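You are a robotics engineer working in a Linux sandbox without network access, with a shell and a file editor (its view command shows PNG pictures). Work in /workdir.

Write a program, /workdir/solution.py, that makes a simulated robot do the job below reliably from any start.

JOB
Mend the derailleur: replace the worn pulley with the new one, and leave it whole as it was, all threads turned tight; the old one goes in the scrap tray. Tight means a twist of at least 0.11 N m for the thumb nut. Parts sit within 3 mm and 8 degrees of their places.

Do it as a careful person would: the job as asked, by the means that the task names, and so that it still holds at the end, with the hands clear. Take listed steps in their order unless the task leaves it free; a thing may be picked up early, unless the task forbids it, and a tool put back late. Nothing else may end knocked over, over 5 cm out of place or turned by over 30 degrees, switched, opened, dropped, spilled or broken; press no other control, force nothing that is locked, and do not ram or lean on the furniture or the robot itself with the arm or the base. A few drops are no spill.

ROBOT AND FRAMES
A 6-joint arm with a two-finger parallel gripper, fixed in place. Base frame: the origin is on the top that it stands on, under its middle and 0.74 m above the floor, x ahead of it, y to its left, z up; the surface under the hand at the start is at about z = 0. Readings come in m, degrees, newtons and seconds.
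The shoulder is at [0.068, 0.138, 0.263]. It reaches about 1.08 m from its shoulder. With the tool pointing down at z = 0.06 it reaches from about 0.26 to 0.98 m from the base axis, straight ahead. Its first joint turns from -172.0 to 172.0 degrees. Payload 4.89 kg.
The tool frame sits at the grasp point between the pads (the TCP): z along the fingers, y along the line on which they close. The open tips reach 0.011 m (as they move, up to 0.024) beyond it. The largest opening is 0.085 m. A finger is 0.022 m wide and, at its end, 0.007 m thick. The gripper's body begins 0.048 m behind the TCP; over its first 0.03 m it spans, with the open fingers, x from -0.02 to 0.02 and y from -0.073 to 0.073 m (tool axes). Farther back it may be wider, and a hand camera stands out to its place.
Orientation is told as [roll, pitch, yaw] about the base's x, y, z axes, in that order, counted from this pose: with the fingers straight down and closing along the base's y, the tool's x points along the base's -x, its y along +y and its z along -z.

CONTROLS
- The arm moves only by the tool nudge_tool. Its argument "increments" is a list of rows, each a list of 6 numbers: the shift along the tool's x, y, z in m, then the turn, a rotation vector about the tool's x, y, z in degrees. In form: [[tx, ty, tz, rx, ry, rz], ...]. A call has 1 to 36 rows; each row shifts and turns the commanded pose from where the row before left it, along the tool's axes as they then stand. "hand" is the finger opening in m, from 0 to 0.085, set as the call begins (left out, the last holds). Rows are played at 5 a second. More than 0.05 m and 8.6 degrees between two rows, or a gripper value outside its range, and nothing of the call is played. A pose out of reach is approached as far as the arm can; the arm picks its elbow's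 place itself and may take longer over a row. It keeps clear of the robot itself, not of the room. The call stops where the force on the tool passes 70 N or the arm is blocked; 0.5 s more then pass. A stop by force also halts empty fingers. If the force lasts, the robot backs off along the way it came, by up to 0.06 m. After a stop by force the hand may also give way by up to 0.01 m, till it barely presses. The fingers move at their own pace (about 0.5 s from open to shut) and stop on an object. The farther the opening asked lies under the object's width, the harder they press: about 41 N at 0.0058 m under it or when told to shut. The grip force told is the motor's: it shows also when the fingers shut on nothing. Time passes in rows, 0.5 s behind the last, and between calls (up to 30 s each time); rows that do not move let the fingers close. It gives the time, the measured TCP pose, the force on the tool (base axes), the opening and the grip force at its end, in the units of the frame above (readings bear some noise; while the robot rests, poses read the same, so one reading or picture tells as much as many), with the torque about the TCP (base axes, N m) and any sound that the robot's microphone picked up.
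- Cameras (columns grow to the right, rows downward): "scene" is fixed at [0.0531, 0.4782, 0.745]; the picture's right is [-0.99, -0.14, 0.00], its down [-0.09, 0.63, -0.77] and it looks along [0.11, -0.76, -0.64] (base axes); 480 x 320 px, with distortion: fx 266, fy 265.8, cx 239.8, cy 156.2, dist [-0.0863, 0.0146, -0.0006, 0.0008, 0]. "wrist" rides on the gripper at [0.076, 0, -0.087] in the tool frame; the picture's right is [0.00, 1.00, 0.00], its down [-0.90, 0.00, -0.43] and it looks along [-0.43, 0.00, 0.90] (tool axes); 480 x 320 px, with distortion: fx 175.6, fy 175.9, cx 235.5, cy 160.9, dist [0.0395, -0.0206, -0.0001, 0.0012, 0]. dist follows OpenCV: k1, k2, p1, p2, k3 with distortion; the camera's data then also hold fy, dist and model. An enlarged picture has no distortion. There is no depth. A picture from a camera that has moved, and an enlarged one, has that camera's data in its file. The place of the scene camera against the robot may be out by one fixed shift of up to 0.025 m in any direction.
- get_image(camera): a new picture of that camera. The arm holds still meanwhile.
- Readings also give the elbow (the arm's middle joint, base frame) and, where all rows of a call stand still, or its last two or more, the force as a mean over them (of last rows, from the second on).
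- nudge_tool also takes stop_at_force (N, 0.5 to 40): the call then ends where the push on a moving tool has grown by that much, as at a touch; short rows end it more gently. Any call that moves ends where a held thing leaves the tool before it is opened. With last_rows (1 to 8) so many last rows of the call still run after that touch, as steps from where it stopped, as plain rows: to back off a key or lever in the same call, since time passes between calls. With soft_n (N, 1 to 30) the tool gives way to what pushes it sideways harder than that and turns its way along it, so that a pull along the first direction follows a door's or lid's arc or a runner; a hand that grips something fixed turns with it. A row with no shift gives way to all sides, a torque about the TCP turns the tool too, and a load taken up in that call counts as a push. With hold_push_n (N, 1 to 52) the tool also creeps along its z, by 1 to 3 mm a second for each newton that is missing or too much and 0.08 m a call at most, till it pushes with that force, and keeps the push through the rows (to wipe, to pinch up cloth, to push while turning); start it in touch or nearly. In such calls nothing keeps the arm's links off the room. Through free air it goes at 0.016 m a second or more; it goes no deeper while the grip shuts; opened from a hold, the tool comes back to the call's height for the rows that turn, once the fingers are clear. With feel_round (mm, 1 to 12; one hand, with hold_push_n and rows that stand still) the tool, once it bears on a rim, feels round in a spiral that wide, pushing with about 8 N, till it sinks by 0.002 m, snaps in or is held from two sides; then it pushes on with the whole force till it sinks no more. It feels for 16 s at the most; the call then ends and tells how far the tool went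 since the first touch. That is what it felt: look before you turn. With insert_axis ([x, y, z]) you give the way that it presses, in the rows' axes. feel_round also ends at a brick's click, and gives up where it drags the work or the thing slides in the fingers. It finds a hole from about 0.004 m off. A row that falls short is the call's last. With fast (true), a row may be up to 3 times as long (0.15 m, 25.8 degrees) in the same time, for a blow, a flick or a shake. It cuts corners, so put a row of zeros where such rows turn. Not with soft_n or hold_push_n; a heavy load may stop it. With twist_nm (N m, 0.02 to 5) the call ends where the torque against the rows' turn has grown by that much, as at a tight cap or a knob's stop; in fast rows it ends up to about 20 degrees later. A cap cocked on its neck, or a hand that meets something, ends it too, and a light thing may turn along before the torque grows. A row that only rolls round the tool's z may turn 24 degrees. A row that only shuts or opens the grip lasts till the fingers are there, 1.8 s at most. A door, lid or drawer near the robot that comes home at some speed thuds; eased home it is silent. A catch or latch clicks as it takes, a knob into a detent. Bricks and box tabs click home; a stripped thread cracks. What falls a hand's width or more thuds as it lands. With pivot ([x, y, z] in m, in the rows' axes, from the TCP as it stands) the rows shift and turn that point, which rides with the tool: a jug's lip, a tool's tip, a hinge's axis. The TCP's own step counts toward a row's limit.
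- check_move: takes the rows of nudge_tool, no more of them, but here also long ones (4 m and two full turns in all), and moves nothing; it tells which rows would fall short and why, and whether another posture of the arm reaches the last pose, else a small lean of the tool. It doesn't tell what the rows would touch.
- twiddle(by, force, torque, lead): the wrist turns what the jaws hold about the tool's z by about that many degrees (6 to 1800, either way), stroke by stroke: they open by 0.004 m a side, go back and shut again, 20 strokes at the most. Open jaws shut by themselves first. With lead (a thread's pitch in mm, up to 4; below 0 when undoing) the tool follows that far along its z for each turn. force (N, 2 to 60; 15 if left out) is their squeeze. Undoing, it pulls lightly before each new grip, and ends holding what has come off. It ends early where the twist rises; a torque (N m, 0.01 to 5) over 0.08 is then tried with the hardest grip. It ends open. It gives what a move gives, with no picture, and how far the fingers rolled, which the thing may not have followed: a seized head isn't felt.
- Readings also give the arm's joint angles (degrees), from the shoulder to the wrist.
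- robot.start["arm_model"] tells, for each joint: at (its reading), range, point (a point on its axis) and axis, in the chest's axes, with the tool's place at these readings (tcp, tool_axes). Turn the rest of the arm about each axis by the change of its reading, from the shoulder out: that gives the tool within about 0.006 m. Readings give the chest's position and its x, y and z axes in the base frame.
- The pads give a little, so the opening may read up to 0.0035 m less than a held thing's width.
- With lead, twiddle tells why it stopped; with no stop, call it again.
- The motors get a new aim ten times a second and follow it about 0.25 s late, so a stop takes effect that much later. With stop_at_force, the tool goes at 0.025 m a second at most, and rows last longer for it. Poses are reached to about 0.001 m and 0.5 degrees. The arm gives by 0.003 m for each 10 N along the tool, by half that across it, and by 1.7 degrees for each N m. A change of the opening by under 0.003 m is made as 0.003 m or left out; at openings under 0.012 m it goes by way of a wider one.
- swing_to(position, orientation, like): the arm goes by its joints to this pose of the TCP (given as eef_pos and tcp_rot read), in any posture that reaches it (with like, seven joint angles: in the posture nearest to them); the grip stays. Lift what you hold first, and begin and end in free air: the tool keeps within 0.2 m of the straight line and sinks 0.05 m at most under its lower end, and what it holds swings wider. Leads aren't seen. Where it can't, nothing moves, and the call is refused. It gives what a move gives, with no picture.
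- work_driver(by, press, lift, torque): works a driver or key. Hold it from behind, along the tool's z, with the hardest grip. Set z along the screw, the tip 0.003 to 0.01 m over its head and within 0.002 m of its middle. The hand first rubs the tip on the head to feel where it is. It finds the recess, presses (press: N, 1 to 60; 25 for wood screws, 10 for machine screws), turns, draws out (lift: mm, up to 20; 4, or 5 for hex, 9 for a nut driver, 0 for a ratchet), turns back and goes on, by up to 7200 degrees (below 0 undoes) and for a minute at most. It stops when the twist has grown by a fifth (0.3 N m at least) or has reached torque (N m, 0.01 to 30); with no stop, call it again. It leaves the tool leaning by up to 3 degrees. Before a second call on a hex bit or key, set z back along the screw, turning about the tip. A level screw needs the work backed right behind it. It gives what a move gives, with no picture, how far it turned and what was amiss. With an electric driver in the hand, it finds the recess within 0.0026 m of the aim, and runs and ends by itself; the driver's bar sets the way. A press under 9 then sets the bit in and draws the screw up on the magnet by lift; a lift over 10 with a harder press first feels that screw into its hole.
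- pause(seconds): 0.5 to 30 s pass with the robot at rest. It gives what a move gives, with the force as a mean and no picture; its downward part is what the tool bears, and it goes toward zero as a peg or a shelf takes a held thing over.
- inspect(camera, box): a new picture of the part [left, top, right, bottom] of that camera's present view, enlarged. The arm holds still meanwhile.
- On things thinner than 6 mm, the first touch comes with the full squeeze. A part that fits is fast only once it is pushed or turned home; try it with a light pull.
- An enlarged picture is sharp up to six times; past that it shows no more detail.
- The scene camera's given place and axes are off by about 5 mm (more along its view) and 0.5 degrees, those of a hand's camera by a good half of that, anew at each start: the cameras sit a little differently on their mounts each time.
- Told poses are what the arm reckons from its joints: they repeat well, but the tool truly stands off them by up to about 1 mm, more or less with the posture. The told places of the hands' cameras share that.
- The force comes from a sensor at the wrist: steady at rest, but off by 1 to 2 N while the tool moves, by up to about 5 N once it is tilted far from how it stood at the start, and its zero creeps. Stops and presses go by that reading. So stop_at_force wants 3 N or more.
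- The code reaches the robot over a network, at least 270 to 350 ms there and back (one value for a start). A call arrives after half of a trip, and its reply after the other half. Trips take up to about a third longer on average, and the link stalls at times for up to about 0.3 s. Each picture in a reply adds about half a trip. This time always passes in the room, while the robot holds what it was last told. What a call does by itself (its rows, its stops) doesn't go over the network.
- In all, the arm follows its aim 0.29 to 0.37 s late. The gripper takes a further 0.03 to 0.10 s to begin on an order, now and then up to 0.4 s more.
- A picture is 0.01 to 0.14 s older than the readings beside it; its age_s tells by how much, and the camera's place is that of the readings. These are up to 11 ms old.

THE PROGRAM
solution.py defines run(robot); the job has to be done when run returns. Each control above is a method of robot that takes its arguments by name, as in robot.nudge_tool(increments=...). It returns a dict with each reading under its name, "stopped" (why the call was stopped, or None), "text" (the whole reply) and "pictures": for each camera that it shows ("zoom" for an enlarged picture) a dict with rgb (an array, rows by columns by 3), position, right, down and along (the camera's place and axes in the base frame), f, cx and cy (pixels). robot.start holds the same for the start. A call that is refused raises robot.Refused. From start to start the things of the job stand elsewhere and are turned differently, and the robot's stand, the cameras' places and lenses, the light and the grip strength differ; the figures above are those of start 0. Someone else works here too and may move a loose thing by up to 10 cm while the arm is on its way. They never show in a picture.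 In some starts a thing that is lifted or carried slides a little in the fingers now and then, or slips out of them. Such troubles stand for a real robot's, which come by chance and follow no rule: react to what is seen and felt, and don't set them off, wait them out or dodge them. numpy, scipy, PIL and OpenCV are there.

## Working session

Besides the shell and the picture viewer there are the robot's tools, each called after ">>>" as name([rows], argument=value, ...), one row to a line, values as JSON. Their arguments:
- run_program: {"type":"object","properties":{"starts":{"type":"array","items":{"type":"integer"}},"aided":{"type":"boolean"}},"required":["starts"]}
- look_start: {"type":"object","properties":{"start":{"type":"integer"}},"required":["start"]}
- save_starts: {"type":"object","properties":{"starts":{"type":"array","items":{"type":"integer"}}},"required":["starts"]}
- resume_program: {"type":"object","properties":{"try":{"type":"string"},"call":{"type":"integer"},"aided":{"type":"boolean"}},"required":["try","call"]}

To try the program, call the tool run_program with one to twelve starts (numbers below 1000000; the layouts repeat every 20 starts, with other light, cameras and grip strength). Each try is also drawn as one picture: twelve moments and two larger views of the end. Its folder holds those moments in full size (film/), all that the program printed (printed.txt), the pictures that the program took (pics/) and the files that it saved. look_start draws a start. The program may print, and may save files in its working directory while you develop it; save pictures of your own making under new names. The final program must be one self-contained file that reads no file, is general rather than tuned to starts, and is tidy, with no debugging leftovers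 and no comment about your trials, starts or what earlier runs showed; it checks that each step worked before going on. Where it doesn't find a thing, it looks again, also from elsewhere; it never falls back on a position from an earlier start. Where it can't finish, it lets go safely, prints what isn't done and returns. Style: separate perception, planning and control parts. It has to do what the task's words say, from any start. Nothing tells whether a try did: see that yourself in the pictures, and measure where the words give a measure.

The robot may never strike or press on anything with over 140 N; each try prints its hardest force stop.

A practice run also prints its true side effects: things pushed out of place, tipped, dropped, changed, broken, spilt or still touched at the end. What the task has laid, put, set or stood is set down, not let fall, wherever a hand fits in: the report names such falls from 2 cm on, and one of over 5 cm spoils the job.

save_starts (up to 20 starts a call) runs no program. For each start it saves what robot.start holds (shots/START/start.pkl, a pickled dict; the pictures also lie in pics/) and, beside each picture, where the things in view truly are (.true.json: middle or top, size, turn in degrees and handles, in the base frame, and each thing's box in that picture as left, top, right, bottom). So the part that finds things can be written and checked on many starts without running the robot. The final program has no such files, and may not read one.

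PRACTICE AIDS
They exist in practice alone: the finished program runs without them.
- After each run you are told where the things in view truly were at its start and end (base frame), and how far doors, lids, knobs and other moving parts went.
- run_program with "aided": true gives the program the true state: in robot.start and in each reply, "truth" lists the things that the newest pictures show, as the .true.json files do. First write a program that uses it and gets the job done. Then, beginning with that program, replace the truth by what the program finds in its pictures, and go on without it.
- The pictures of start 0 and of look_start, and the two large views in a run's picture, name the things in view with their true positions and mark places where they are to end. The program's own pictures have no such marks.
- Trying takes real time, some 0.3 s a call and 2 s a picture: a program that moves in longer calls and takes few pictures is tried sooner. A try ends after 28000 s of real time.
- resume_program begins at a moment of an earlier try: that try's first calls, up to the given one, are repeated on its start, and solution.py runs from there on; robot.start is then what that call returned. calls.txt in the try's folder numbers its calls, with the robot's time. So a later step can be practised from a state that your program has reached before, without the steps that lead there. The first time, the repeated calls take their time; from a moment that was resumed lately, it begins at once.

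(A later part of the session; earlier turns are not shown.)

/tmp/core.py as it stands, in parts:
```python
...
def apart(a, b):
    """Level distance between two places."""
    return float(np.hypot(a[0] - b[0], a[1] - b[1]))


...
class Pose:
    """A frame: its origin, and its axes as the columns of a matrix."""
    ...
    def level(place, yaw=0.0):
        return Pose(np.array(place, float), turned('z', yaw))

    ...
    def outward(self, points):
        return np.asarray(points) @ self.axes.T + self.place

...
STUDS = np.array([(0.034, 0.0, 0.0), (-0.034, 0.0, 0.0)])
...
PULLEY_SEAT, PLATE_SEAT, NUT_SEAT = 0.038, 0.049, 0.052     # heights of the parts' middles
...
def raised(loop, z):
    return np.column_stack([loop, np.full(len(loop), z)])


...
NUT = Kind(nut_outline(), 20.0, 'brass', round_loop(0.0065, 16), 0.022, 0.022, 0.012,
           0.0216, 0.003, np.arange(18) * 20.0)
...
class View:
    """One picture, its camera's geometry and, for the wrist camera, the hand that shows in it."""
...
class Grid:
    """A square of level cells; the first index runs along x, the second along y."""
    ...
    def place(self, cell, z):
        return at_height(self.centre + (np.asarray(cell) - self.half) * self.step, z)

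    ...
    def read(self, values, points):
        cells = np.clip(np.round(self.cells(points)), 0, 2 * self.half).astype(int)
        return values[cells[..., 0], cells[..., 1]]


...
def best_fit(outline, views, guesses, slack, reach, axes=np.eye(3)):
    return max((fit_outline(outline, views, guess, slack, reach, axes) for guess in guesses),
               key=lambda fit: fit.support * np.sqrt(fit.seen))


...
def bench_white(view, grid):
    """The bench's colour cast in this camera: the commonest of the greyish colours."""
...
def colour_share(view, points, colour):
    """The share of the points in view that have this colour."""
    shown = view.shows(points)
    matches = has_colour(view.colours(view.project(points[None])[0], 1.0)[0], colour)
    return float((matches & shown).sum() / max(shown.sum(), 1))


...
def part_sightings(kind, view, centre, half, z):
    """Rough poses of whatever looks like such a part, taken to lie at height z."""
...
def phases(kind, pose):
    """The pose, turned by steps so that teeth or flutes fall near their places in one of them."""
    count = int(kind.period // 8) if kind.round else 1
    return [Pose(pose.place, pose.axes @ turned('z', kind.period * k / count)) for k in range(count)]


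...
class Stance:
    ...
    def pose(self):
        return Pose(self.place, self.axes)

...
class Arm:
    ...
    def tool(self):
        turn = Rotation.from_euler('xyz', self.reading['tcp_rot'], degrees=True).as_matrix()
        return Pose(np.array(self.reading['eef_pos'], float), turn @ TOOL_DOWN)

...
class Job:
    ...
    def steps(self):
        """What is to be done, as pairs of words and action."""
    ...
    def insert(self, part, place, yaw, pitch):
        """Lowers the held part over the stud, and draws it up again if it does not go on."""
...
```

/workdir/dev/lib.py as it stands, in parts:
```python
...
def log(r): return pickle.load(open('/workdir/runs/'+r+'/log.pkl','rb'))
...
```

```bash
cd /workdir && cat dev/lib.py dev/pics.py dev/suffix.py && ls runs | tail -15 && ls runs/035_start312 runs/035_start312/pics | head -80
```

```text
import pickle,glob,sys,types,numpy as np,cv2
def module(pat='src/[a-z]_*.py'):
    src=''.join(open(f).read() for f in sorted(glob.glob('/workdir/'+pat)))
    open('/tmp/core.py','w').write(src)
    sys.path.insert(0,'/tmp');import core;return core
S=module()
from scipy.spatial.transform import Rotation as Rot
R0=np.diag([-1.,1.,-1.])
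def tool(p,rpy): return S.Pose(np.array(p,float),Rot.from_euler('xyz',rpy,degrees=True).as_matrix()@R0)
RUNS=['010_start9','011_start107','011_start112','011_start113','011_start101','011_start116']
def log(r): return pickle.load(open('/workdir/runs/'+r+'/log.pkl','rb'))
def view(e,**k): return S.View(e['pic'],tool(e['p'],e['rpy']),e['w'],**k)
def truth(e,name): return [x for x in e['truth'] if x['name']==name and 'centre' in x]
def tpose(t): return S.Pose.level(t['centre'],t['yaw'])
def shot(i):
    import json
    st=pickle.load(open('/workdir/shots/%d/start.pkl'%i,'rb'));th={}
    for f in glob.glob('/workdir/shots/%d/pics/*.true.json'%i):
        for t in json.load(open(f))['things']:
            if 'centre' in t: th[t['name']]=t
    return st,th
def sheet(out,ims,cols=4,sc=0.8):
    from PIL import Image,ImageDraw
    H,W=int(ims[0][1].shape[0]*sc),int(ims[0][1].shape[1]*sc)
    M=Image.new('RGB',(W*cols,H*((len(ims)+cols-1)//cols)))
    for i,(t,a) in enumerate(ims):
        im=Image.fromarray(np.clip(a,0,255).astype(np.uint8)).convert('RGB').resize((W,H),Image.LANCZOS)
        ImageDraw.Draw(im).text((3,3),t,fill=(255,255,0));M.paste(im,(W*(i%cols),H*(i//cols)))
    M.save('/workdir/pics/'+out)
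def draw(v,outline,pose,gain=1.5):
    im=np.clip(v.rgb*gain,0,255).astype(np.uint8).copy()
    P=pose.outward(S.outline_in_view(outline,pose,v));px=v.project(P)[0];ok=v.shows(P)
    for p,o in zip(px,ok):
        cv2.circle(im,tuple(int(round(x*16)) for x in np.clip(p,-1e4,1e4)),12,(0,255,255) if o else (255,0,255),-1,cv2.LINE_AA,4)
    return im
def mount_of(run):
    st=pickle.load(open('/workdir/runs/%s/states.pkl'%run,'rb'));st=[s for s in st.values() if s][-1];return st['mount'],st['white']
def zview(run,L,i):
    k=max(x for x in range(i) if 'eef_pos' in L[x][2]);r=L[k][2];m,w=mount_of(run)
    p=L[i][2]['pictures'];return S.View(p.get('zoom') or p['wrist'],tool(r['eef_pos'],r['tcp_rot']),r['width'],m,w)
import sys;sys.path.insert(0,'/workdir/dev')
from lib import *
run=sys.argv[1];L=log(run);ims=[]
for i in map(int,sys.argv[2:]):
    while L[i][0] not in ('inspect','get_image'): i+=1
    p=L[i][2]['pictures'];ims.append((str(i),np.asarray((p.get('zoom') or p.get('wrist') or p['scene'])['rgb'])*1.25))
sheet('look.png',ims,min(3,len(ims)),0.9)


# ---- DEV ----
import pickle as _pk, traceback as _tb, time as _time
_LOG=[]
class _Rec:
    def __init__(s,r): s._r=r;s.start=r.start;s.Refused=r.Refused;_LOG.append(('start',{},r.start))
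    def __getattr__(s,n):
        def f(**k):
            rep=getattr(s._r,n)(**k);_LOG.append((n,k,{a:b for a,b in rep.items() if a not in('text','chest axes','elbow')}));return rep
        return f
def _fmt(x):
    if isinstance(x,Pose): return 'P%s y%.1f t%.1f'%(np.round(x.place*1e3,1).tolist(),x.yaw,x.tilt)
    if isinstance(x,Stance): return 'S%s y%.1f p%.0f'%(np.round(x.place*1e3,1).tolist(),x.yaw,x.pitch)
    if isinstance(x,Berth): return 'B(%.0f..%.0f p%.0f)'%(x.low,x.high,x.pitch)
    if isinstance(x,Part): return x.name[4:]
    if isinstance(x,np.ndarray): return str(np.round(x*1e3,1).tolist())
    if isinstance(x,(list,tuple)): return '['+', '.join(_fmt(y) for y in x[:4])+']'
    if isinstance(x,(float,np.floating)): return '%.4g'%x
    if callable(x): return x.__name__
    return '' if isinstance(x,View) else str(x)
_TXT=[];_D=[0];_STATES={}
def _state(j):
    if j.site is None: return None
    P=lambda p:None if p is None else (p.place.copy(),p.axes.copy())
    return dict(frame=P(j.site.frame),grid=j.site.grid.centre,studs=j.site.studs.copy(),known=np.packbits(j.site.known>0),tray=P(j.site.tray),parts=[(P(p.pose),p.stud) for p in j.site.parts],
        mount=j.eye.mount.copy(),white=j.eye.white.copy(),aim=P(j.arm.aim),yaw=j.arm.yaw,on_tool=P(j.eye.on_tool))
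def _wrap(name):
    f=getattr(Job,name)
    def g(s,*a,**k):
        i=len(_TXT);_TXT.append('%s#%d t%.0f %s(%s)'%(' '*_D[0],len(_LOG),s.arm.reading['time_s'],name,', '.join(_fmt(x) for x in a)));_D[0]+=1
        try:
            r=f(s,*a,**k);_TXT[i]+=' -> '+_fmt(r)
            if name=='see_hold': _TXT[i]+=' hold %s world %s F%s w%.4f g%s'%(np.round(s.hold.place*1e3,1).tolist(),_fmt(s.hold.carried_by(s.arm.tool)),s.arm.force.tolist(),s.arm.opening,s.arm.reading['gripper_force'])
            if name=='measure_derailleur': _TXT[i]+=' mount %s %s'%(_fmt(s.eye.mount),_fmt(s.site.frame))
            if name in('survey','find_tray'): _TXT[i]+=' tray '+_fmt(s.site.tray)
            if name=='tighten': _TXT[i]+=' T%s'%[e[2]['wrist_torque'][2] for e in _LOG[-4:] if 'wrist_torque' in e[2]]
            if _D[0]==1: _STATES[len(_LOG)-1]=_state(s)
            return r
        except BaseException as e: _TXT[i]+=' !! %r'%e;raise
        finally: _D[0]-=1
    setattr(Job,name,g)
for _n in [n for n in vars(Job) if not n.startswith('_') and n not in('body','terrain','above','steps','rise','can_reach','berth','mounting_stance','locate','loosen','lookouts','overlook','travel','choose_grasp','release','rearrange')]: _wrap(_n)
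_run=run
def run(robot):
    t=_time.process_time()
    try: _run(HOOK(_Rec(robot)))
    except BaseException: _TXT.append(_tb.format_exc());print(_tb.format_exc()[-250:])
    finally:
        _TXT.append('cpu %.0f s'%(_time.process_time()-t));_pk.dump(_LOG,open('log.pkl','wb'));_pk.dump(_STATES,open('states.pkl','wb'));open('steps.txt','w').write('\n'.join(_TXT)+'\n')
def HOOK(r): return r
032_start311
033_start300
034_start300
035_start312
035_start313
035_start314
035_start315
035_start316
035_start317
035_start318
035_start319
035_start321
035_start324
035_start329
035_start331
runs/035_start312:
calls.txt
film
film.png
log.pkl
pics
printed.txt
solution.py
states.pkl
steps.txt

runs/035_start312/pics:
000_scene.json
000_scene.png
000_wrist.json
000_wrist.png
005_wrist.json
005_wrist.png
006_zoom.json
006_zoom.png
007_zoom.json
007_zoom.png
011_wrist.json
011_wrist.png
014_wrist.json
014_wrist.png
019_wrist.json
019_wrist.png
028_wrist.json
028_wrist.png
037_wrist.json
037_wrist.png
```

```bash
cd /workdir && cat src/a_head.py src/c_view.py src/d_fit.py src/g_control.py
```

```text
"""Replace the worn pulley of a derailleur cage.

The two thumb nuts and the cage plate come off and are parked on the bench, the worn pulley is
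laid in the scrap tray, the new one goes on its stud, and plate and nuts go back, turned tight.

The file has four parts: what the things measure, perception, planning and control.
Lengths are in metres, angles in degrees, and places in the robot's base frame.
"""
from dataclasses import dataclass

import cv2
import numpy as np
from scipy import ndimage
from scipy.optimize import least_squares
from scipy.spatial.transform import Rotation

UP = np.array([0.0, 0.0, 1.0])


def heading(yaw):
    return np.array([np.cos(np.radians(yaw)), np.sin(np.radians(yaw)), 0.0])


def bearing(vector):
    return float(np.degrees(np.arctan2(vector[1], vector[0])))


def turned(axis, angle):
    return Rotation.from_euler(axis, angle, degrees=True).as_matrix()


def wrap(angle, period=360.0):
    return (angle + period / 2) % period - period / 2


def at_height(point, z):
    return np.array([point[0], point[1], z], float)


def apart(a, b):
    """Level distance between two places."""
    return float(np.hypot(a[0] - b[0], a[1] - b[1]))


@dataclass
class Pose:
    """A frame: its origin, and its axes as the columns of a matrix."""
    place: np.ndarray
    axes: np.ndarray

    @staticmethod
    def level(place, yaw=0.0):
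        return Pose(np.array(place, float), turned('z', yaw))

    @property
    def yaw(self):
        return bearing(self.axes[:, 0])

    @property
    def tilt(self):
        return float(np.degrees(np.arccos(np.clip(self.axes[2, 2], -1, 1))))

    def outward(self, points):
        return np.asarray(points) @ self.axes.T + self.place

    def inward(self, points):
        return (np.asarray(points) - self.place) @ self.axes

    def relative_to(self, frame):
        return Pose(frame.inward(self.place), frame.axes.T @ self.axes)

    def carried_by(self, frame):
        return Pose(frame.outward(self.place), frame.axes @ self.axes)


# ======================================================================================
# Perception
# ======================================================================================

class View:
    """One picture, its camera's geometry and, for the wrist camera, the hand that shows in it."""

    def __init__(self, picture, tool=None, opening=0.0, mount=None, white=1.0):
        self.rgb = (np.asarray(picture['rgb']) / white).astype(np.float32)
        self.camera = Pose(np.array(picture['position'], float),
                           np.array([picture[k] for k in ('right', 'down', 'along')], float).T)
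        self.focal = np.array([picture['f'], picture.get('fy') or picture['f']], float)
        self.middle = np.array([picture['cx'], picture['cy']], float)
        lens = picture.get('dist')
        self.lens = np.zeros(5) if lens is None else np.array(lens, float)
        self.tool, self.opening = tool, opening
        if mount is not None:
            self.camera = remounted(self.camera, tool, mount)

    def project(self, points):
        """Pixels of points, and whether each falls inside the picture."""
        local = self.camera.inward(points)
        depth = np.maximum(local[..., 2], 1e-3)
        x, y = local[..., 0] / depth, local[..., 1] / depth
        r2 = np.minimum(x * x + y * y, 3.0)
        k1, k2, p1, p2, k3 = self.lens[:5]
        gain = 1 + r2 * (k1 + r2 * (k2 + r2 * k3))
        pixels = np.stack([x * gain + 2 * p1 * x * y + p2 * (r2 + 2 * x * x),
                           y * gain + 2 * p2 * x * y + p1 * (r2 + 2 * y * y)], -1)
        pixels = pixels * self.focal + self.middle
        last = np.array(self.rgb.shape[1::-1]) - 2
        return pixels, (r2 < 3.0) & np.all((pixels >= 1) & (pixels <= last), -1)

    def shows(self, points):
        """Whether each point is in the picture and not behind the hand."""
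        seen = self.project(points)[1]
        if self.tool is None:
            return seen
        start = self.tool.inward(self.camera.place)
        ray = self.tool.inward(points) - start
        ray = np.where(np.abs(ray) < 1e-9, 1e-9, ray)
        for low, high in hand_boxes(self.opening):
            a, b = (low - start) / ray, (high - start) / ray
            enter, leave = np.minimum(a, b).max(-1), np.maximum(a, b).min(-1)
            seen &= ~((enter < leave) & (enter < 1) & (leave > 0))
        return seen

    def colours(self, pixels, blur=0.0):
        image = cv2.GaussianBlur(self.rgb, (0, 0), blur) if blur else self.rgb
        return cv2.remap(image, pixels.astype(np.float32), None, cv2.INTER_LINEAR,
                         borderMode=cv2.BORDER_REPLICATE)

    def along_sight(self, point, z):
        """The place at height z on the line of sight through a point."""
        eye = self.camera.place
        return eye + (point - eye) * (eye[2] - z) / (eye[2] - point[2])

    def pixel_size(self, point):
        return float(self.camera.inward(point)[2] / self.focal[0])

    def from_above(self, grid, z):
        """The picture redrawn on a level grid at height z, and the cells that it shows."""
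        points = grid.points(z)
        shrink = grid.step / max(self.pixel_size(at_height(grid.centre, z)), 1e-5)
        return self.colours(self.project(points)[0], np.clip(0.4 * shrink, 0.5, 3)), self.shows(points)


def remounted(camera, tool, mount):
    """The camera's pose after a shift (m) and a turn (rad) on its mount, both in tool axes."""
    turn = Rotation.from_rotvec(tool.axes @ mount[3:]).as_matrix()
    return Pose(camera.place + tool.axes @ mount[:3], turn @ camera.axes)


class Grid:
    """A square of level cells; the first index runs along x, the second along y."""

    def __init__(self, centre, half, step):
        self.centre, self.step, self.half = np.array(centre[:2], float), step, int(round(half / step))

    def points(self, z=0.0):
        ticks = np.arange(-self.half, self.half + 1) * self.step
        x, y = np.meshgrid(ticks + self.centre[0], ticks + self.centre[1], indexing='ij')
        return np.stack([x, y, np.full_like(x, z)], -1)

    def place(self, cell, z):
        return at_height(self.centre + (np.asarray(cell) - self.half) * self.step, z)

    def cells(self, points):
        return (np.asarray(points)[..., :2] - self.centre) / self.step + self.half

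    def read(self, values, points):
        cells = np.clip(np.round(self.cells(points)), 0, 2 * self.half).astype(int)
        return values[cells[..., 0], cells[..., 1]]


@dataclass
class Fit:
    pose: Pose
    support: float      # share of the outline in view that has an edge under it
    seen: float         # share of the outline that is in view


def outline_in_view(outline, pose, view):
    """The outline's edges that show in this view, as points in the thing's frame."""
    eye = pose.inward(view.camera.place)
    near, far = outline.levels.T[::1 if eye[2] > 0 else -1]
    facing = outline.solid & (np.sum(outline.normals * (eye[:2] - outline.points), 1) > 0)
    return np.column_stack([outline.points, np.where(facing, far, near)])


def nearest_edges(outline, pose, view, image, reach):
    """Looks across each outline point for its edge: gives the points, the directions looked
    along, the edges' pixels and their heights in grey levels (zero where none is in view)."""
    own = outline_in_view(outline, pose, view)
    points = pose.outward(own)
    pixels = view.project(points)[0]
    run = np.column_stack([-outline.normals[:, 1], outline.normals[:, 0], np.zeros(len(own))])
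    along = view.project(pose.outward(own + 1e-4 * run))[0] - pixels
    along /= np.linalg.norm(along, axis=1, keepdims=True) + 1e-12
    across = np.stack([-along[:, 1], along[:, 0]], 1) * np.sign(pose.inward(view.camera.place)[2])

    span = max(reach / view.pixel_size(pose.place), 2.5)
    steps = np.arange(-np.ceil(span) - 2, np.ceil(span) + 3)
    lines = pixels[:, None] + steps[None, :, None] * across[:, None]
    colours = cv2.remap(image, lines.astype(np.float32), None, cv2.INTER_LINEAR,
                        borderMode=cv2.BORDER_REPLICATE)
    profile = np.einsum('nsc,nc->ns', colours, outline.weights)
    fall = profile[:, :-2] - profile[:, 2:]
    fall = np.where(outline.one_way[:, None], fall, np.abs(fall))
    before, here, after = fall[:, :-2], fall[:, 1:-1], fall[:, 2:]
    peaks = np.where((here >= before) & (here > after), np.maximum(here, 0), 0)
    best = np.argmax(np.sqrt(peaks) * np.exp(-(steps[2:-2] / span) ** 2), 1)
    pick = np.arange(len(own)), best
    bend = np.minimum(before[pick] - 2 * here[pick] + after[pick], -1e-6)
    offset = steps[2:-2][best] + np.clip(0.5 * (before[pick] - after[pick]) / bend, -0.5, 0.5)
    shown = view.shows(points)
    return own, across, pixels + offset[:, None] * across, np.where(shown, peaks[pick], 0), shown


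def fit_outline(outline, views, guess, slack, reach, axes=np.eye(3)):
    """Moves an outline from the guess onto the edges in the views.

    slack tells how far the guess may be off (three shifts and three turns about the given axes),
    and reach how far from the outline edges are looked for at first."""
    slack = np.concatenate([slack[:3], np.radians(slack[3:])])
    images = [cv2.GaussianBlur(view.rgb, (0, 0), 1.0) for view in views]

    def moved(change):
        change = change * slack
        turn = Rotation.from_rotvec(axes @ change[3:]).as_matrix()
        return Pose(guess.place + axes @ change[:3], turn @ guess.axes)

    def misses(change, found):
        pose = moved(change)
        return np.concatenate([np.sum((view.project(pose.outward(own))[0] - edge) * across, 1)
                               * view.pixel_size(guess.place)
                               for view, (own, across, edge, _, _) in zip(views, found)])

    fine = np.concatenate([np.full(len(outline.points), max(0.00015, 0.6 * view.pixel_size(guess.place)))
                           for view in views])
    change = np.zeros(6)
    for span in np.geomspace(reach, 0.0006, 7):
        found = [nearest_edges(outline, moved(change), view, image, span)
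                 for view, image in zip(views, images)]
        height = np.concatenate([f[3] for f in found])
        miss = misses(change, found)
        slope = np.stack([(misses(change + 1e-3 * unit, found) - miss) / 1e-3 for unit in np.eye(6)], 1)
        trust = np.clip((height - 1.0) / 5.0, 0, 1) * 0.15 / fine ** 2
        step = np.zeros(6)
        for _ in range(5):
            weight = trust / (1 + ((miss + slope @ step) / np.maximum(fine, span / 4)) ** 2) ** 2
            step = np.linalg.solve(slope.T @ (slope * weight[:, None]) + np.eye(6),
                                   -slope.T @ (weight * miss) - change)
        change = change + step
    shown = np.concatenate([f[4] for f in found])
    held = (np.abs(misses(change, found)) < 2 * fine) & (height > 2.0)
    return Fit(moved(change), held.sum() / max(shown.sum(), 1), shown.mean())


def best_fit(outline, views, guesses, slack, reach, axes=np.eye(3)):
    return max((fit_outline(outline, views, guess, slack, reach, axes) for guess in guesses),
               key=lambda fit: fit.support * np.sqrt(fit.seen))


# ======================================================================================
# Control
# ======================================================================================

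class Trouble(Exception):
    """Something stands in the way of the step at hand."""


class Jolt(Trouble):
    """The arm has stopped itself at a sudden force."""


class LetGo(Exception):
    """The part is out of the hand but not where it belongs, and has to be taken again."""


STILL = [0.0] * 6


def stepped(pose, row):
    return Pose(pose.outward(row[:3]), pose.axes @ Rotation.from_rotvec(row[3:], degrees=True).as_matrix())


class Arm:
    """Moves the tool by increments and keeps account of the pose that it has been told."""

    def __init__(self, robot):
        self.robot, self.reading = robot, robot.start
        self.aim = self.tool
        self.yaw = wrist_yaw(self.reading['tcp_rot'][2], self.aim.place)
        self.carried_width = None
        self.jolts = 0

    @property
    def tool(self):
        turn = Rotation.from_euler('xyz', self.reading['tcp_rot'], degrees=True).as_matrix()
        return Pose(np.array(self.reading['eef_pos'], float), turn @ TOOL_DOWN)

    @property
    def stance(self):
        return Stance(self.aim.place, self.yaw, float(np.degrees(np.arcsin(self.aim.axes[2, 0]))))

    @property
    def opening(self):
        return float(np.clip(self.reading['width'], 0, WIDEST))

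    @property
    def force(self):
        return np.array(self.reading.get('mean force', self.reading['wrist_force']), float)

    @property
    def torque(self):
        return float(self.reading['wrist_torque'][2])

    def rows(self, stances, step, turn):
        """Rows through the stances. They are rounded as the robot rounds them, so no error builds up."""
        rows, aim, last = [], self.aim, self.stance
        for stance in stances:
            way, swing = np.linalg.norm(stance.place - last.place), stance.yaw - last.yaw
            only_rolls = way < 0.0001 and abs(swing) > 1 and max(abs(stance.pitch), abs(last.pitch)) < 0.3
            limit = max(turn, 23.5) if only_rolls else turn
            count = int(max(way / step, np.hypot(swing, stance.pitch - last.pitch) / limit) - 1e-6) + 1
            for k in range(1, count + 1):
                change = last.toward(stance, k / count).pose.relative_to(aim)
                turns = Rotation.from_matrix(change.axes).as_rotvec(degrees=True)
                row = [float(value) for value in (*np.round(change.place, 4), *np.round(turns, 1))]
                if only_rolls:
                    row[:5] = STILL[:5]
                if any(row):
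                    rows.append(row)
                    aim = stepped(aim, row)
            last = stance
        return rows

    def can_follow(self, stances):
        rows = self.rows(stances, 0.2, 45)
        return len(rows) <= 36 and 'would fall short' not in self.robot.check_move(increments=rows or [STILL])

    def aim_at(self, pose):
        self.yaw += wrap(bearing(pose.axes[:, 1]) - 90 - self.yaw)
        self.aim = pose

    def play(self, rows, **options):
        """Plays rows and tells whether a touch ended them. A stop that was not asked for raises."""
        start = self.aim.place
        self.reading = self.robot.nudge_tool(increments=rows, **options)
        for row in rows:
            self.aim_at(stepped(self.aim, row))
        stopped = self.reading['stopped'] or ''
        short = any(key.startswith('out of reach') for key in self.reading)
        touched = 'as much as was asked' in stopped
        if touched:
            line = self.aim.place - start
            self.aim = Pose(start + line * ((self.tool.place - start) @ line) / max(line @ line, 1e-12), self.aim.axes)
        elif stopped or short or 'hold_push_n' in options:
            self.aim_at(self.tool)
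        if self.carried_width and ('left the tool' in stopped or self.opening < self.carried_width - 0.004):
            self.carried_width = None
            raise LetGo('it slipped out of the fingers')
        if short:
            raise Trouble('a pose is out of reach')
        if stopped and not (touched or 'left the tool' in stopped or 'hold_push_n' in options):
            raise Jolt('the arm was ' + stopped)
        return touched

    def follow(self, stances, step=0.04, **options):
        rows = self.rows(stances, step, 8) or [STILL]
        return any(self.play(rows[k:k + 36], **options) for k in range(0, len(rows), 36))

    def settle(self, place):
        """Takes up the level error that the joints' friction leaves."""
        for _ in range(3):
            error = at_height(place - self.tool.place, 0)
            if np.linalg.norm(error) < 0.0004:
                break
            self.shift(0.8 * error)

    def shift(self, step):
        self.follow([Stance(self.aim.place + step, self.yaw, self.stance.pitch)])

    def feel_to(self, z, force, step=0.002):
        """Goes straight up or down to a height, and tells whether it met something on the way."""
        return self.follow([self.stance.at(z)], step, stop_at_force=force)

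    def feel_round(self):
        """Rubs the held thing round on the rim that it bears on till it sinks over it."""
        self.play([STILL, STILL], hold_push_n=8, feel_round=2, insert_axis=np.round(-self.aim.axes[2], 3).tolist())

    def give_way(self, free_force):
        """Shifts the way that the tool is being pushed sideways."""
        self.shift(np.clip(at_height(self.force - free_force, 0) * 0.0002, -0.0015, 0.0015))

    def grip(self, opening):
        self.play([STILL, STILL], hand=float(np.clip(opening, 0, WIDEST)))

    def stroke(self, opening, axis, yaw, start=None, pull=0.0):
        """Sets the fingers, takes the start if one is given, turns about an upright axis to a yaw, and may
        end with a pull upward. Tells whether it ran through; a force stop only costs the stroke."""
        start = start or self.stance
        if abs(start.pitch) < 0.3:
            way = [start, Stance(start.place, yaw)]
        else:
            way = [start.swung(axis, step) for step in np.linspace(start.yaw, yaw, 2 + int(abs(yaw - start.yaw) / 8))]
        rows = [STILL] + self.rows(way + [way[-1].at(start.place[2] + pull)], 0.005, 8)
        if pull:
            rows += [STILL, STILL]
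        try:
            self.play(rows, hand=opening)
        except Jolt:
            self.jolts += 1
            if self.jolts > 4:
                raise
            return False
        return True


class Eye:
    """The wrist camera, with what has been learnt of its mount and its colour cast."""

    def __init__(self, robot, arm):
        self.robot, self.arm = robot, arm
        self.mount, self.white = np.zeros(6), np.ones(3)
        self.blank = View(robot.start['pictures']['wrist'])
        self.on_tool = self.blank.camera.relative_to(arm.tool)

    def view(self, picture):
        return View(picture, self.arm.tool, self.arm.opening, self.mount, self.white)

    def wide(self):
        return self.view(self.robot.get_image(camera='wrist')['pictures']['wrist'])

    def balanced(self, centre):
        """A wide view, from which the colour cast is taken anew."""
        picture = self.robot.get_image(camera='wrist')['pictures']['wrist']
        self.white = bench_white(View(picture, self.arm.tool, self.arm.opening), Grid(centre, 0.3, 0.005))
        return self.view(picture)

    def enlarged(self, place, radius):
        """The enlarged picture that shows at least this radius round a place."""
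        tool = self.arm.tool
        self.blank.camera = remounted(self.on_tool.carried_by(tool), tool, self.mount)
        size = np.array(self.blank.rgb.shape[1::-1])
        half = size * np.clip(radius / max(self.blank.pixel_size(place), 1e-6) / size[1], 1 / 12, 1 / 2)
        middle = np.clip(self.blank.project(place)[0], half, size - half)
        box = [int(round(edge)) for edge in (*(middle - half), *(middle + half))]
        return self.robot.inspect(camera='wrist', box=box)['pictures']['zoom']

    def close(self, place, radius):
        return self.view(self.enlarged(place, radius))
```

```bash
cd /workdir && cat runs/035_start312/steps.txt && cat > /tmp/d1.py <<'EOF'
import sys;sys.path.insert(0,'/workdir/dev')
from lib import *
from core import *
L=log('035_start312')
for i,e in enumerate(L):
    print(i,e[0],{k:(v if k!='increments' else len(v)) for k,v in e[1].items()}, e[2].get('eef_pos') if isinstance(e[2],dict) else '', e[2].get('tcp_rot') if isinstance(e[2],dict) else '')
EOF
python /tmp/d1.py | head -30; cat runs/035_start312/printed.txt | head
```

```text
#1 t0 find_derailleur() !! Trouble('no derailleur is in sight')
 #5 t6 see_nuts(P[189.0, 621.0, 0.0] y90.0 t0.0) -> None
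 #6 t6 see_nuts(P[231.0, 589.0, 0.0] y-90.0 t0.0) -> None
#32 t40 withdraw() -> None
cpu 4 s
0 start {} [0.4972, 0.3556, 0.3674] [0.0, 0.0, 0.1]
1 nudge_tool {'increments': 1, 'hand': 0.085} [0.4973, 0.3556, 0.3674] [0.0, 0.0, 0.1]
2 check_move {'increments': 4} None None
3 nudge_tool {'increments': 14} [0.2039, 0.5864, 0.3499] [-0.2, -0.2, 97.7]
4 get_image {'camera': 'wrist'} None None
5 inspect {'camera': 'wrist', 'box': [201, 105, 281, 159]} None None
6 inspect {'camera': 'wrist', 'box': [182, 87, 265, 143]} None None
7 check_move {'increments': 4} None None
8 nudge_tool {'increments': 17} [0.533, 0.0006, 0.3496] [-0.2, 0.0, 0.0]
9 get_image {'camera': 'wrist'} None None
10 check_move {'increments': 3} None None
11 nudge_tool {'increments': 12} [0.3419, -0.4081, 0.3492] [0.1, 0.3, -49.9]
12 get_image {'camera': 'wrist'} None None
13 check_move {'increments': 5} None None
14 nudge_tool {'increments': 21} [0.3429, 0.4084, 0.35] [-0.1, 0.0, 50.0]
15 get_image {'camera': 'wrist'} None None
16 check_move {'increments': 6} None None
17 check_move {'increments': 6} None None
18 check_move {'increments': 6} None None
19 check_move {'increments': 6} None None
20 check_move {'increments': 6} None None
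21 check_move {'increments': 3} None None
22 nudge_tool {'increments': 12} [-0.0924, 0.5241, 0.35] [-0.2, 0.0, 100.0]
23 get_image {'camera': 'wrist'} None None
24 check_move {'increments': 5} None None
25 check_move {'increments': 5} None None
26 check_move {'increments': 5} None None
27 check_move {'increments': 5} None None
28 check_move {'increments': 5} None None
29 check_move {'increments': 4} None None
Stopped: no derailleur is in sight. Not done: find the derailleur; find the new pulley and the scrap tray; measure the derailleur; take off the first thumb nut; take off the second thumb nut; take off the cage plate; check where the scrap tray is; lay the worn pulley in the scrap tray; fit the new pulley; put the cage plate back; put back and tighten the second thumb nut; put back and tighten the first thumb nut; check the scrap tray.
```

```bash
cd /workdir && cat > /tmp/d2.py <<'EOF'
import sys;sys.path.insert(0,'/workdir/dev')
from lib import *
from core import *
import glob,re,os
def case(run,verbose=True):
    L=log(run)
    txt=open('/workdir/runs/%s/steps.txt'%run).read()
    out=[]
    for m in re.finditer(r'#(\d+) t\d+ see_nuts\(P\[([-\d.]+), ([-\d.]+), 0.0\] y([-\d.]+) t0.0\) -> (.*)',txt):
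        i=int(m.group(1));frame=Pose.level((float(m.group(2))/1e3,float(m.group(3))/1e3,0),float(m.group(4)))
        k=max(x for x in range(i) if 'eef_pos' in L[x][2]);r=L[k][2];T=tool(r['eef_pos'],r['tcp_rot'])
        g=max(x for x in range(i) if L[x][0]=='get_image')
        white=bench_white(View(L[g][2]['pictures']['wrist'],T,r['width']),Grid(frame.place,0.3,0.005))
        v=View(L[i][2]['pictures']['zoom'],T,r['width'],np.zeros(6),white)
        out.append((i,frame,v,m.group(5)))
    return out
if __name__=='__main__':
  for run in sorted(glob.glob('/workdir/runs/03[125]_*')):
    run=os.path.basename(run)
    for i,frame,v,res in case(run):
        s=''
        for stud in STUDS:
            rs=part_sightings(NUT,v,frame.outward(stud),0.025,NUT_SEAT)
            s+=' | n%d'%len(rs)
            for rough in rs[:1]:
                fit=best_fit(NUT.outline,[v],phases(NUT,rough),(0.004,0.004,0.006,6,6,8),0.003)
                face=NUT.outline.levels[0,0]
                s+=' sup %.2f seen %.2f col %.2f z%.0f d%.1f'%(fit.support,fit.seen,colour_share(v,fit.pose.outward(raised(NUT.skin,face)),'brass'),fit.pose.place[2]*1e3,apart(fit.pose.place,rough.place)*1e3)
        print(run[4:],i,s,res[:4])
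EOF
python /tmp/d2.py
```

```text
start254 5  | n1 sup 0.92 seen 1.00 col 1.00 z52 d1.7 | n1 sup 1.00 seen 1.00 col 1.00 z49 d0.2 P[31
start256 5  | n1 sup 0.83 seen 1.00 col 1.00 z57 d2.6 | n1 sup 0.95 seen 1.00 col 1.00 z55 d0.8 P[42
start257 5  | n1 sup 0.88 seen 1.00 col 1.00 z49 d0.5 | n1 sup 0.95 seen 1.00 col 1.00 z47 d1.2 P[41
start259 5  | n1 sup 0.86 seen 1.00 col 1.00 z48 d0.1 | n1 sup 0.95 seen 1.00 col 1.00 z45 d1.8 P[37
start300 5  | n1 sup 0.82 seen 1.00 col 1.00 z52 d1.6 | n1 sup 0.90 seen 1.00 col 1.00 z50 d0.7 P[36
start301 8  | n1 sup 0.91 seen 1.00 col 1.00 z55 d2.5 | n1 sup 0.99 seen 1.00 col 1.00 z54 d0.4 P[41
start302 5  | n1 sup 0.93 seen 1.00 col 1.00 z50 d1.4 | n1 sup 0.99 seen 1.00 col 1.00 z50 d0.7 P[61
start303 5  | n1 sup 0.96 seen 1.00 col 1.00 z52 d1.3 | n1 sup 1.00 seen 1.00 col 1.00 z50 d0.7 P[37
start304 5  | n1 sup 0.99 seen 1.00 col 1.00 z49 d1.0 | n1 sup 1.00 seen 1.00 col 1.00 z55 d0.8 P[32
start305 5  | n1 sup 0.93 seen 1.00 col 1.00 z49 d0.1 | n1 sup 0.99 seen 1.00 col 1.00 z46 d1.1 P[42
start306 5  | n1 sup 0.93 seen 1.00 col 1.00 z53 d1.6 | n1 sup 0.99 seen 1.00 col 1.00 z52 d0.4 P[36
start307 5  | n1 sup 0.85 seen 1.00 col 1.00 z51 d0.7 | n1 sup 0.96 seen 1.00 col 1.00 z48 d0.4 P[44
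start308 5  | n1 sup 0.89 seen 1.00 col 1.00 z50 d0.8 | n1 sup 0.98 seen 1.00 col 1.00 z46 d0.5 P[44
start309 5  | n1 sup 0.94 seen 1.00 col 1.00 z53 d1.9 | n1 sup 0.80 seen 1.00 col 1.00 z51 d0.9 P[37
start310 5  | n1 sup 0.93 seen 1.00 col 1.00 z51 d1.3 | n1 sup 1.00 seen 1.00 col 1.00 z49 d0.7 P[37
start311 5  | n1 sup 0.87 seen 1.00 col 1.00 z50 d0.7 | n1 sup 0.99 seen 1.00 col 1.00 z47 d0.6 P[31
start312 5  | n1 sup 0.85 seen 1.00 col 1.00 z51 d1.3 | n1 sup 0.65 seen 1.00 col 1.00 z51 d0.5 None
start312 6  | n0 | n0 None
start313 5  | n1 sup 0.93 seen 1.00 col 1.00 z48 d1.0 | n1 sup 0.74 seen 1.00 col 1.00 z48 d0.5 P[16
start314 5  | n1 sup 0.67 seen 1.00 col 1.00 z49 d0.8 | n1 sup 1.00 seen 1.00 col 1.00 z51 d0.6 None
start314 9  | n1 sup 0.97 seen 1.00 col 1.00 z54 d0.6 | n1 sup 0.82 seen 1.00 col 1.00 z53 d1.7 P[32
start315 5  | n1 sup 0.80 seen 1.00 col 1.00 z50 d1.1 | n1 sup 0.93 seen 1.00 col 1.00 z50 d0.3 P[44
start316 5  | n1 sup 0.93 seen 1.00 col 1.00 z51 d1.6 | n1 sup 1.00 seen 1.00 col 1.00 z51 d1.0 P[41
start317 5  | n1 sup 0.88 seen 1.00 col 1.00 z48 d0.4 | n1 sup 0.96 seen 1.00 col 1.00 z47 d0.4 P[42
start318 5  | n1 sup 0.83 seen 1.00 col 1.00 z49 d0.6 | n1 sup 0.96 seen 1.00 col 1.00 z49 d0.2 P[16
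start319 5  | n1 sup 0.85 seen 1.00 col 1.00 z49 d0.7 | n1 sup 0.92 seen 1.00 col 1.00 z49 d0.7 P[36
start321 5  | n1 sup 0.93 seen 1.00 col 1.00 z52 d1.3 | n1 sup 1.00 seen 1.00 col 1.00 z50 d0.9 P[42
start324 5  | n1 sup 0.85 seen 1.00 col 1.00 z47 d0.2 | n1 sup 0.97 seen 1.00 col 1.00 z45 d0.3 P[32
start329 5  | n1 sup 0.91 seen 1.00 col 1.00 z51 d1.2 | n1 sup 1.00 seen 1.00 col 1.00 z50 d0.5 P[36
start331 5  | n1 sup 0.92 seen 1.00 col 1.00 z51 d0.8 | n1 sup 1.00 seen 1.00 col 1.00 z51 d0.7 P[32
```

```bash
cd /workdir && cat src/f_plan.py && sed -n 286,312p src/h_job.py
```

```text
# ======================================================================================
# Planning
# ======================================================================================

TRAVEL_FLOOR = 0.036        # nothing travels lower than this, so that it clears any loose thing
LITTER_HEIGHT = 0.03
PLATE_ASTRIDE = 0.034       # the opening that takes in the plate's whole width
OVERTURNED, BALANCED = 60, 168      # tilts from which a part leans on its top, or rests level on it
PITCHES = (-25.0, 55.0)     # between these the camera and the wrist stay clear of the bench


@dataclass
class Stance:
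    """A pose of the tool: pointing down, but for a pitch that raises the camera's side."""
    place: np.ndarray
    yaw: float
    pitch: float = 0.0

    @property
    def axes(self):
        return turned('z', self.yaw) @ turned('y', self.pitch) @ TOOL_DOWN

    @property
    def pose(self):
        return Pose(self.place, self.axes)

    def at(self, z):
        return Stance(at_height(self.place, z), self.yaw, self.pitch)

    def swung(self, axis, yaw):
        """The stance after a turn about an upright axis to this yaw."""
        return Stance(axis + turned('z', yaw - self.yaw) @ (self.place - axis), yaw, self.pitch)

    def toward(self, other, share):
        return Stance(self.place + share * (other.place - self.place),
                      self.yaw + share * (other.yaw - self.yaw), self.pitch + share * (other.pitch - self.pitch))


def wrist_yaw(yaw, place):
    """The yaw counted so that the wrist's last joint is within its one turn at this place."""
    middle = bearing(place) - np.degrees(np.arcsin(0.137 / max(np.hypot(*place[:2]), 0.2)))
    return middle + wrap(yaw - middle)


def hand_points(opening):
    """Points on the undersides of fingers, links, camera and the pitched wrist, in the tool frame."""
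    points = [(-0.055, y, z) for y in np.linspace(-0.05, 0.05, 9) for z in np.linspace(-0.3, -0.14, 12)]
    for low, high in [*hand_boxes(opening), CAMERA_BOX]:
        xs, ys = (np.linspace(low[k], high[k], int((high[k] - low[k]) / 0.006) + 2) for k in (0, 1))
        points += [(x, y, high[2]) for x in xs for y in ys]
    return np.array(points)


class Terrain:
    """The heights of what stands on the bench."""

    def __init__(self, grid, heights):
        self.grid, self.widened = grid, {0.0: heights}

    def under(self, points, margin):
        """The greatest height within the margin of each point."""
        if margin not in self.widened:
            self.widened[margin] = cv2.dilate(self.widened[0.0], disc(margin, self.grid))
        return self.grid.read(self.widened[margin], points)

    def lowest(self, stance, body, margin):
        """The TCP's height at which the body, points in the tool frame, would touch."""
        offsets = body @ stance.axes.T
        return float(np.max(self.under(stance.place + offsets, margin) - offsets[:, 2]))

    def cruising(self, stance, body):
        """A safe height for the TCP to move about at."""
        hang = -np.min(body @ stance.axes[2])
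        return max(self.lowest(stance, body, 0.014) + 0.007, TRAVEL_FLOOR + hang)

    def room(self, stance, body):
        """The widest margin that the body keeps from everything at this stance; below zero if it touches."""
        for margin in (0.016, 0.01, 0.006, 0.004, 0.002, 0.0):
            if self.lowest(stance, body, margin) < stance.place[2] + 0.0005:
                return margin
        return -1.0

    def route(self, start, goal, body, floor):
        """Stances along the straight way to the goal, raised over whatever stands there."""
        turn = max(abs(goal.yaw - start.yaw), abs(goal.pitch - start.pitch))
        count = int(max(apart(start.place, goal.place) / 0.02, turn / 8)) + 1
        track = [start.toward(goal, k / count) for k in range(count + 1)]
        safe = ndimage.maximum_filter1d([self.cruising(stance, body) for stance in track], 3)
        return [stance.at(max(z, stance.place[2], floor)) for stance, z in zip(track, safe)] + [goal]


class Site:
    """What is known of the bench round the derailleur."""

    def __init__(self, frame, parts):
        self.place_derailleur(frame)
        self.grid = Grid(frame.outward((0.08, 0.03, 0.0)), 0.42, 0.002)
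        self.known = np.zeros(self.grid.points().shape[:2], np.uint8)
        self.tray, self.parts = None, parts

    def place_derailleur(self, frame):
        self.frame, self.studs = frame, frame.outward(STUDS)

    def seat(self, part):
        """The pose that a part has on the derailleur."""
        if part.kind is PLATE:
            return Pose.level(at_height(self.studs.mean(0), PLATE_SEAT), bearing(self.studs[0] - self.studs[1]))
        return Pose.level(at_height(self.studs[part.stud], NUT_SEAT if part.kind is NUT else PULLEY_SEAT),
                          self.frame.yaw)

    def sits_home(self, part):
        seat = self.seat(part)
        return (apart(part.pose.place, seat.place) < 0.002 and part.pose.place[2] < seat.place[2] + 0.0015
                and part.pose.tilt < 5 and (part.kind.round or abs(wrap(part.pose.yaw - seat.yaw, 180)) < 3))

    def nearest_stud(self, place):
        return int(np.argmin([apart(place, stud) for stud in self.studs]))

    def on_stud(self, pose):
        return (apart(pose.place, self.studs[self.nearest_stud(pose.place)]) < 0.004
                and 0.03 < pose.place[2] < STUD_TOP + 0.005)

    def on_bench(self, place, radius):
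        """Whether a fair share of a ring round the place is known bench."""
        return self.grid.read(self.known, round_loop(radius, 36, place[:2])).mean() > 0.3

    def in_the_open(self, place):
        """Whether a place is outside all large strange things, such as the leaflet with its drawings."""
        return self.grid.read(self.strange_heights(), place) <= LITTER_HEIGHT + 0.01

    def can_lie(self, part, pose):
        """Whether the part would be in the open, and neither in the bench nor in the air at this pose."""
        hull = pose.outward(part.kind.hull())
        below = self.terrain(without=part).under(hull, 0.004).max()
        return self.in_the_open(pose.place) and pose.place[2] > -0.002 and hull[:, 2].min() < below + 0.008

    def hides_twin(self, part, pose, eye):
        """Whether something else of the same look lies on the line of sight through this pose."""
        twins = [(other.pose.place, 0.45 * part.kind.width) for other in self.parts
                 if other is not part and other.kind is part.kind and other.pose]
        if part.kind is PLATE:
            twins.append((self.frame.outward(LINKAGE_MIDDLE), 0.025))
        sight = (pose.place - eye) / np.linalg.norm(pose.place - eye)
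        return any(np.linalg.norm(np.cross(place - eye, sight)) < radius for place, radius in twins)

    def at_rest(self, part, pose, view):
        """A seen pose, moved along the line of sight to the exact height of the floor that it lies on."""
        if part.kind is PLATE and abs(wrap(pose.yaw - part.pose.yaw)) > 90:
            pose = Pose(pose.place, pose.axes @ turned('z', 180))
        axes = pose.axes
        if abs(wrap(pose.tilt, 180)) < 5:
            axes = turned('z', pose.yaw) @ turned('x', 180 * (pose.tilt > 90))
        elif part.kind is not NUT:
            return pose
        z = self.floor_at(pose.place) - np.min(part.kind.hull() @ axes[2])
        return pose if abs(pose.place[2] - z) > 0.003 else Pose(view.along_sight(pose.place, z), axes)

    def in_tray(self, pose):
        inside = np.abs(self.tray.inward(pose.place)[:2]) < np.array(TRAY_SIZE) / 2 - 0.015
        return bool(inside.all()) and pose.place[2] < TRAY_RIM - 0.008

    def floor_at(self, place):
        """The height of the level surface under a place: bench, stand or the tray's floor."""
        if np.all(np.abs(self.frame.inward(place) - STAND_MIDDLE)[:2] < np.array(STAND_SIZE) / 2):
            return STAND_TOP
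        if self.tray is not None and np.all(np.abs(self.tray.inward(place)[:2]) < np.array(TRAY_SIZE) / 2):
            return TRAY_FLOOR
        return 0.0

    def corners(self, points):
        return np.round(self.grid.cells(points)[:, ::-1] * 16).astype(np.int32)

    def paint(self, image, points, value):
        """Raises the image to the value within the convex hull of the points."""
        layer = cv2.fillConvexPoly(np.zeros(image.shape, np.uint8), cv2.convexHull(self.corners(points)), 1, shift=4)
        image[layer > 0] = np.maximum(image[layer > 0], value)

    def stand_loop(self, margin=0.0):
        loop = oblong_loop(*(np.array(STAND_SIZE) + 2 * margin), margin + 0.002, 120)
        return self.frame.outward(raised(loop, 0) + STAND_MIDDLE)

    def tray_loop(self, margin=0.0):
        return self.tray.outward(raised(oblong_loop(*(np.array(TRAY_SIZE) + 2 * margin), 0.01, 120), 0))

    def note_bench(self, view):
        self.known |= bare_bench(view, self.grid)
        self.paint(self.known, self.stand_loop(0.025), 1)

    def note_things(self):
        """Counts the places of the tray and the parts, with their shadows, as bench."""
        self.paint(self.known, self.tray_loop(0.02), 1)
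        for part in self.parts:
            if part.pose is not None:
                self.paint(self.known, part.pose.outward(part.kind.hull() * 1.5), 1)

    def strange_heights(self):
        """Heights for what is neither bench nor a known thing. Small patches count as low litter;
        a large one may rise as steeply as the lines of sight that passed it."""
        strange = opened(self.known == 0, 0.004, self.grid)
        inward = ndimage.distance_transform_edt(opened(strange, 0.026, self.grid)) * self.grid.step
        return np.minimum(LITTER_HEIGHT * strange + inward / 0.4, 0.29).astype(np.float32)

    def terrain(self, without=None):
        heights = self.strange_heights()
        self.paint(heights, self.stand_loop(), STAND_TOP)
        for one, other, radius, top in DERAILLEUR_BARS:
            loop = np.vstack([round_loop(radius, 24, one), round_loop(radius, 24, other)])
            self.paint(heights, self.frame.outward(raised(loop, 0)), top)
        if self.tray is not None:
            tray = np.zeros_like(heights)
            cv2.fillConvexPoly(tray, self.corners(self.tray_loop(0.002)), TRAY_RIM, shift=4)
            cv2.fillConvexPoly(tray, self.corners(self.tray_loop(-0.004)), TRAY_FLOOR, shift=4)
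            heights = np.maximum(heights, tray)
        for part in self.parts:
            if part is not without and part.pose is not None:
                self.paint_part(heights, part)
        return Terrain(self.grid, heights)

    def paint_part(self, heights, part):
        hull = part.pose.outward(part.kind.hull())
        top = hull[:, 2].max()
        if part.kind is PLATE and part.pose.tilt < 10:
            self.paint(heights, part.pose.outward(raised(oblong_loop(0.036, 0.006, 0.001, 40), 0)), top)
            top -= 0.009
        self.paint(heights, hull, top)


def parking_spots(site, part, near):
    """Free places on the bench for a part, the handiest first. The plate goes beside the cage, away from
    the linkage, and the nuts to either side of that, so that none is carried over another."""
    terrain = site.terrain(without=part)
    wish = site.frame.outward((0.11 * np.sign(STUDS[part.stud, 0]) if part.kind is NUT else 0.0, 0.08, 0.0))
    if site.floor_at(near) != STAND_TOP:
        wish = near
    spots = Grid(wish, 0.24, 0.012).points().reshape(-1, 3)
    reach = np.hypot(spots[:, 0], spots[:, 1])
    run = site.frame.axes[:, 0] * (part.kind.length - part.kind.width) / 2
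    free = (reach > 0.375) & (reach < 0.82)
    for share in (-1, 0, 1):
        free &= terrain.under(spots + share * run, round(part.kind.width / 2 + 0.036, 3)) == 0
    spots = spots[free]
    behind = site.frame.inward(spots)[:, 1] < 0
    return spots[np.argsort(np.linalg.norm(spots - at_height(wish, 0), axis=1) + 0.15 * behind)]


def grasp_stance(kind, middle, yaw, pitch=0.0, floor=0.0):
    """The stance at which the closed fingers hold a part as deep as is right for it and the floor allows."""
    lean = np.radians(pitch)
    depth = min(kind.grip_depth, (middle[2] - floor - 0.001 - 0.011 * abs(np.sin(lean))) / np.cos(lean))
    along = Stance(middle, yaw, pitch).axes[:, 2]
    return Stance(middle - along * (finger_reach(kind.grip_width) - depth), yaw, pitch)


@dataclass
class Berth:
    """How the hand works at a stud: its pitch, and the yaws between which it can turn."""
    stud: np.ndarray
    pitch: float
    low: float
    high: float

    def stance(self, yaw, height):
        """The stance for gripping a nut whose middle is at this height."""
        return grasp_stance(NUT, at_height(self.stud, height), yaw, self.pitch)


def grasps(site, part, wished_yaw, lean):
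    """Ways to take a part, as stances with the opening to come down with; the best first.

    The tool leans as asked against the part's axis. A part that lies far over is taken so that
    pitching the tool the other way turns it as near upright as can be."""
    terrain, kind, pose, found = site.terrain(without=part), part.kind, part.pose, []
    axis, floor = pose.axes[:, 2], site.floor_at(pose.place)
    yaws = pose.yaw + kind.grip_yaws
    if kind.round and 12 < pose.tilt < BALANCED:
        yaws = [yaw for yaw in bearing(axis) + np.arange(0, 360, 15.0) if abs(axis @ heading(yaw + 90)) < 0.45]
    for spare in (0.013, 0.007, 0.004):
        body = np.vstack([hand_points(kind.grip_width + spare), hand_points(kind.grip_width + 0.001)])
        for yaw in yaws:
            slant = -180 if pose.tilt > BALANCED else np.degrees(np.arctan2(axis @ heading(yaw), axis[2]))
            wished = np.clip(lean + slant * (pose.tilt > 5), -25, 25)
            for pitch in {wished, 0.0, -12.0, 12.0, 24.0}:
                stance = grasp_stance(kind, pose.place, wrist_yaw(yaw, pose.place), pitch, floor)
                room = terrain.room(stance, body)
                cost = (0.00004 * abs(wrap(yaw - wished_yaw)) + 0.03 * (pitch != wished) + 0.03 * (slant > 45)
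                        + 0.05 * abs(axis @ heading(yaw + 90)))
                if room >= 0:
                    found.append((room + spare - cost, stance, kind.grip_width + spare))
    return [(stance, opening) for _, stance, opening in sorted(found, key=lambda item: -item[0])]


def righting_grasps(site, plate):
    """Stances for pinching an overturned plate near an end, clear of its rib; the roomiest first."""
    terrain, body, found = site.terrain(without=plate), hand_points(PLATE_ASTRIDE), []
    z = site.floor_at(plate.pose.place) + 0.008 + finger_reach(0.0)
    for end in (-0.032, 0.032):
        place = at_height(plate.pose.outward((end, 0.0, PLATE_CORE)), z)
        stances = [Stance(place, wrist_yaw(plate.pose.yaw + turn, place)) for turn in (0, 180)]
        found += [(terrain.room(stance, body), stance) for stance in stances]
    return [stance for room, stance in sorted(found, key=lambda item: -item[0]) if room >= 0]


def clearing_strokes(site, part):
    """Ways to draw a cramped part into the clear, as pairs of a stance with the closed fingertips
    on the part and a level shift; the roomiest first. A plate that balances on its rib is drawn
    by one long edge, which rolls it off the rib."""
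    terrain, body, found = site.terrain(without=part), hand_points(0.0), []
    hull = part.pose.outward(part.kind.hull())
    ways, leads, yaws = np.arange(0, 360, 20), (0.0, 0.005, 0.01), np.arange(0, 360, 30)
    if part.kind is PLATE and part.pose.tilt > BALANCED:
        ways, leads, yaws = part.pose.yaw + np.array([90, -90]), (0.0155,), part.pose.yaw + np.array([0, 180])

    def crowding(way):
        return sum(np.maximum(terrain.under(hull + distance * way, margin) - hull[:, 2].min(), 0).mean()
                   for distance in (0.008, 0.016, 0.025) for margin in (0.0, 0.016))

    way = min((heading(yaw) for yaw in ways), key=crowding)
    shift = 0.025 * way
    for lead in leads:
        tip = at_height(part.pose.place + lead * way, part.pose.place[2] + part.kind.height / 2)
        for yaw in yaws:
            start = Stance(tip + finger_reach(0.0) * UP, wrist_yaw(yaw, tip))
            room = min(terrain.room(Stance(start.place + share * shift, start.yaw), body) for share in (0, 0.5, 1))
            if room >= 0:
                found.append((room - 0.6 * lead, start))
    return [(start, shift) for _, start in sorted(found, key=lambda item: -item[0])]


def levelling_pitch(hold):
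    """The tool's pitch that brings a held part as near level as can be."""
    pitch = np.degrees(np.arctan2(hold.axes[0, 2], -hold.axes[2, 2]))
    return float(np.clip(pitch, *PITCHES)) if abs(pitch) > 2 else 0.0


def stance_for(hold, place, yaw, pitch=0.0):
    """The stance that brings the middle of a held part to a place."""
    stance = Stance(np.zeros(3), wrist_yaw(yaw, place), pitch)
    return Stance(place - stance.axes @ hold.place, stance.yaw, pitch)


def yaw_for(hold, yaw):
    """The tool's yaw that gives a held part this yaw."""
    return yaw - hold.carried_by(Stance(np.zeros(3), 0.0).pose).yaw


def lookout(target, height, yaw):
    """A stance from which the wrist camera sees the target in front of the fingers."""
    behind = 0.076 - (height + 0.087 - target[2]) * np.tan(np.radians(12))
    return Stance(at_height(target + behind * heading(yaw), height), wrist_yaw(yaw, target))


                     if self.can_reach(grasp[0])), None)

    def take(self, part):
        """Looks at the part from just above, grips it and lifts it clear. A part that is hidden from
        there is gripped where it has been seen from elsewhere more than once."""
        misses = 0
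        for attempt in range(4 * TRIES):
            grasp = self.choose_grasp(part)
            if grasp is None or (misses > 1 and part.pose.place[2] < LITTER_HEIGHT):
                self.rearrange(part)
                misses = 0
                continue
            if not self.travel(self.above(*grasp), grasp[1]):
                raise Trouble(f'{part.name} is out of reach')
            expected, looked_from = part.pose, self.arm.stance
            self.locate(part)
            grasp, error = self.choose_grasp(part), apart(part.pose.place, expected.place)
            if grasp is None:
                continue
            ready = (error < 0.012 and apart(self.arm.stance.place, looked_from.place) < 0.001
                     and abs(grasp[0].yaw - self.arm.yaw) < 25 and abs(grasp[0].pitch - looked_from.pitch) < 5)
            if not ready and attempt > 1 and error < 0.004:
                ready = self.travel(self.above(*grasp), grasp[1])
            if ready and self.grip(part, *grasp) and self.loosen(part):
                return
            misses += ready
        raise Trouble(f'{part.name} could not be taken')
```

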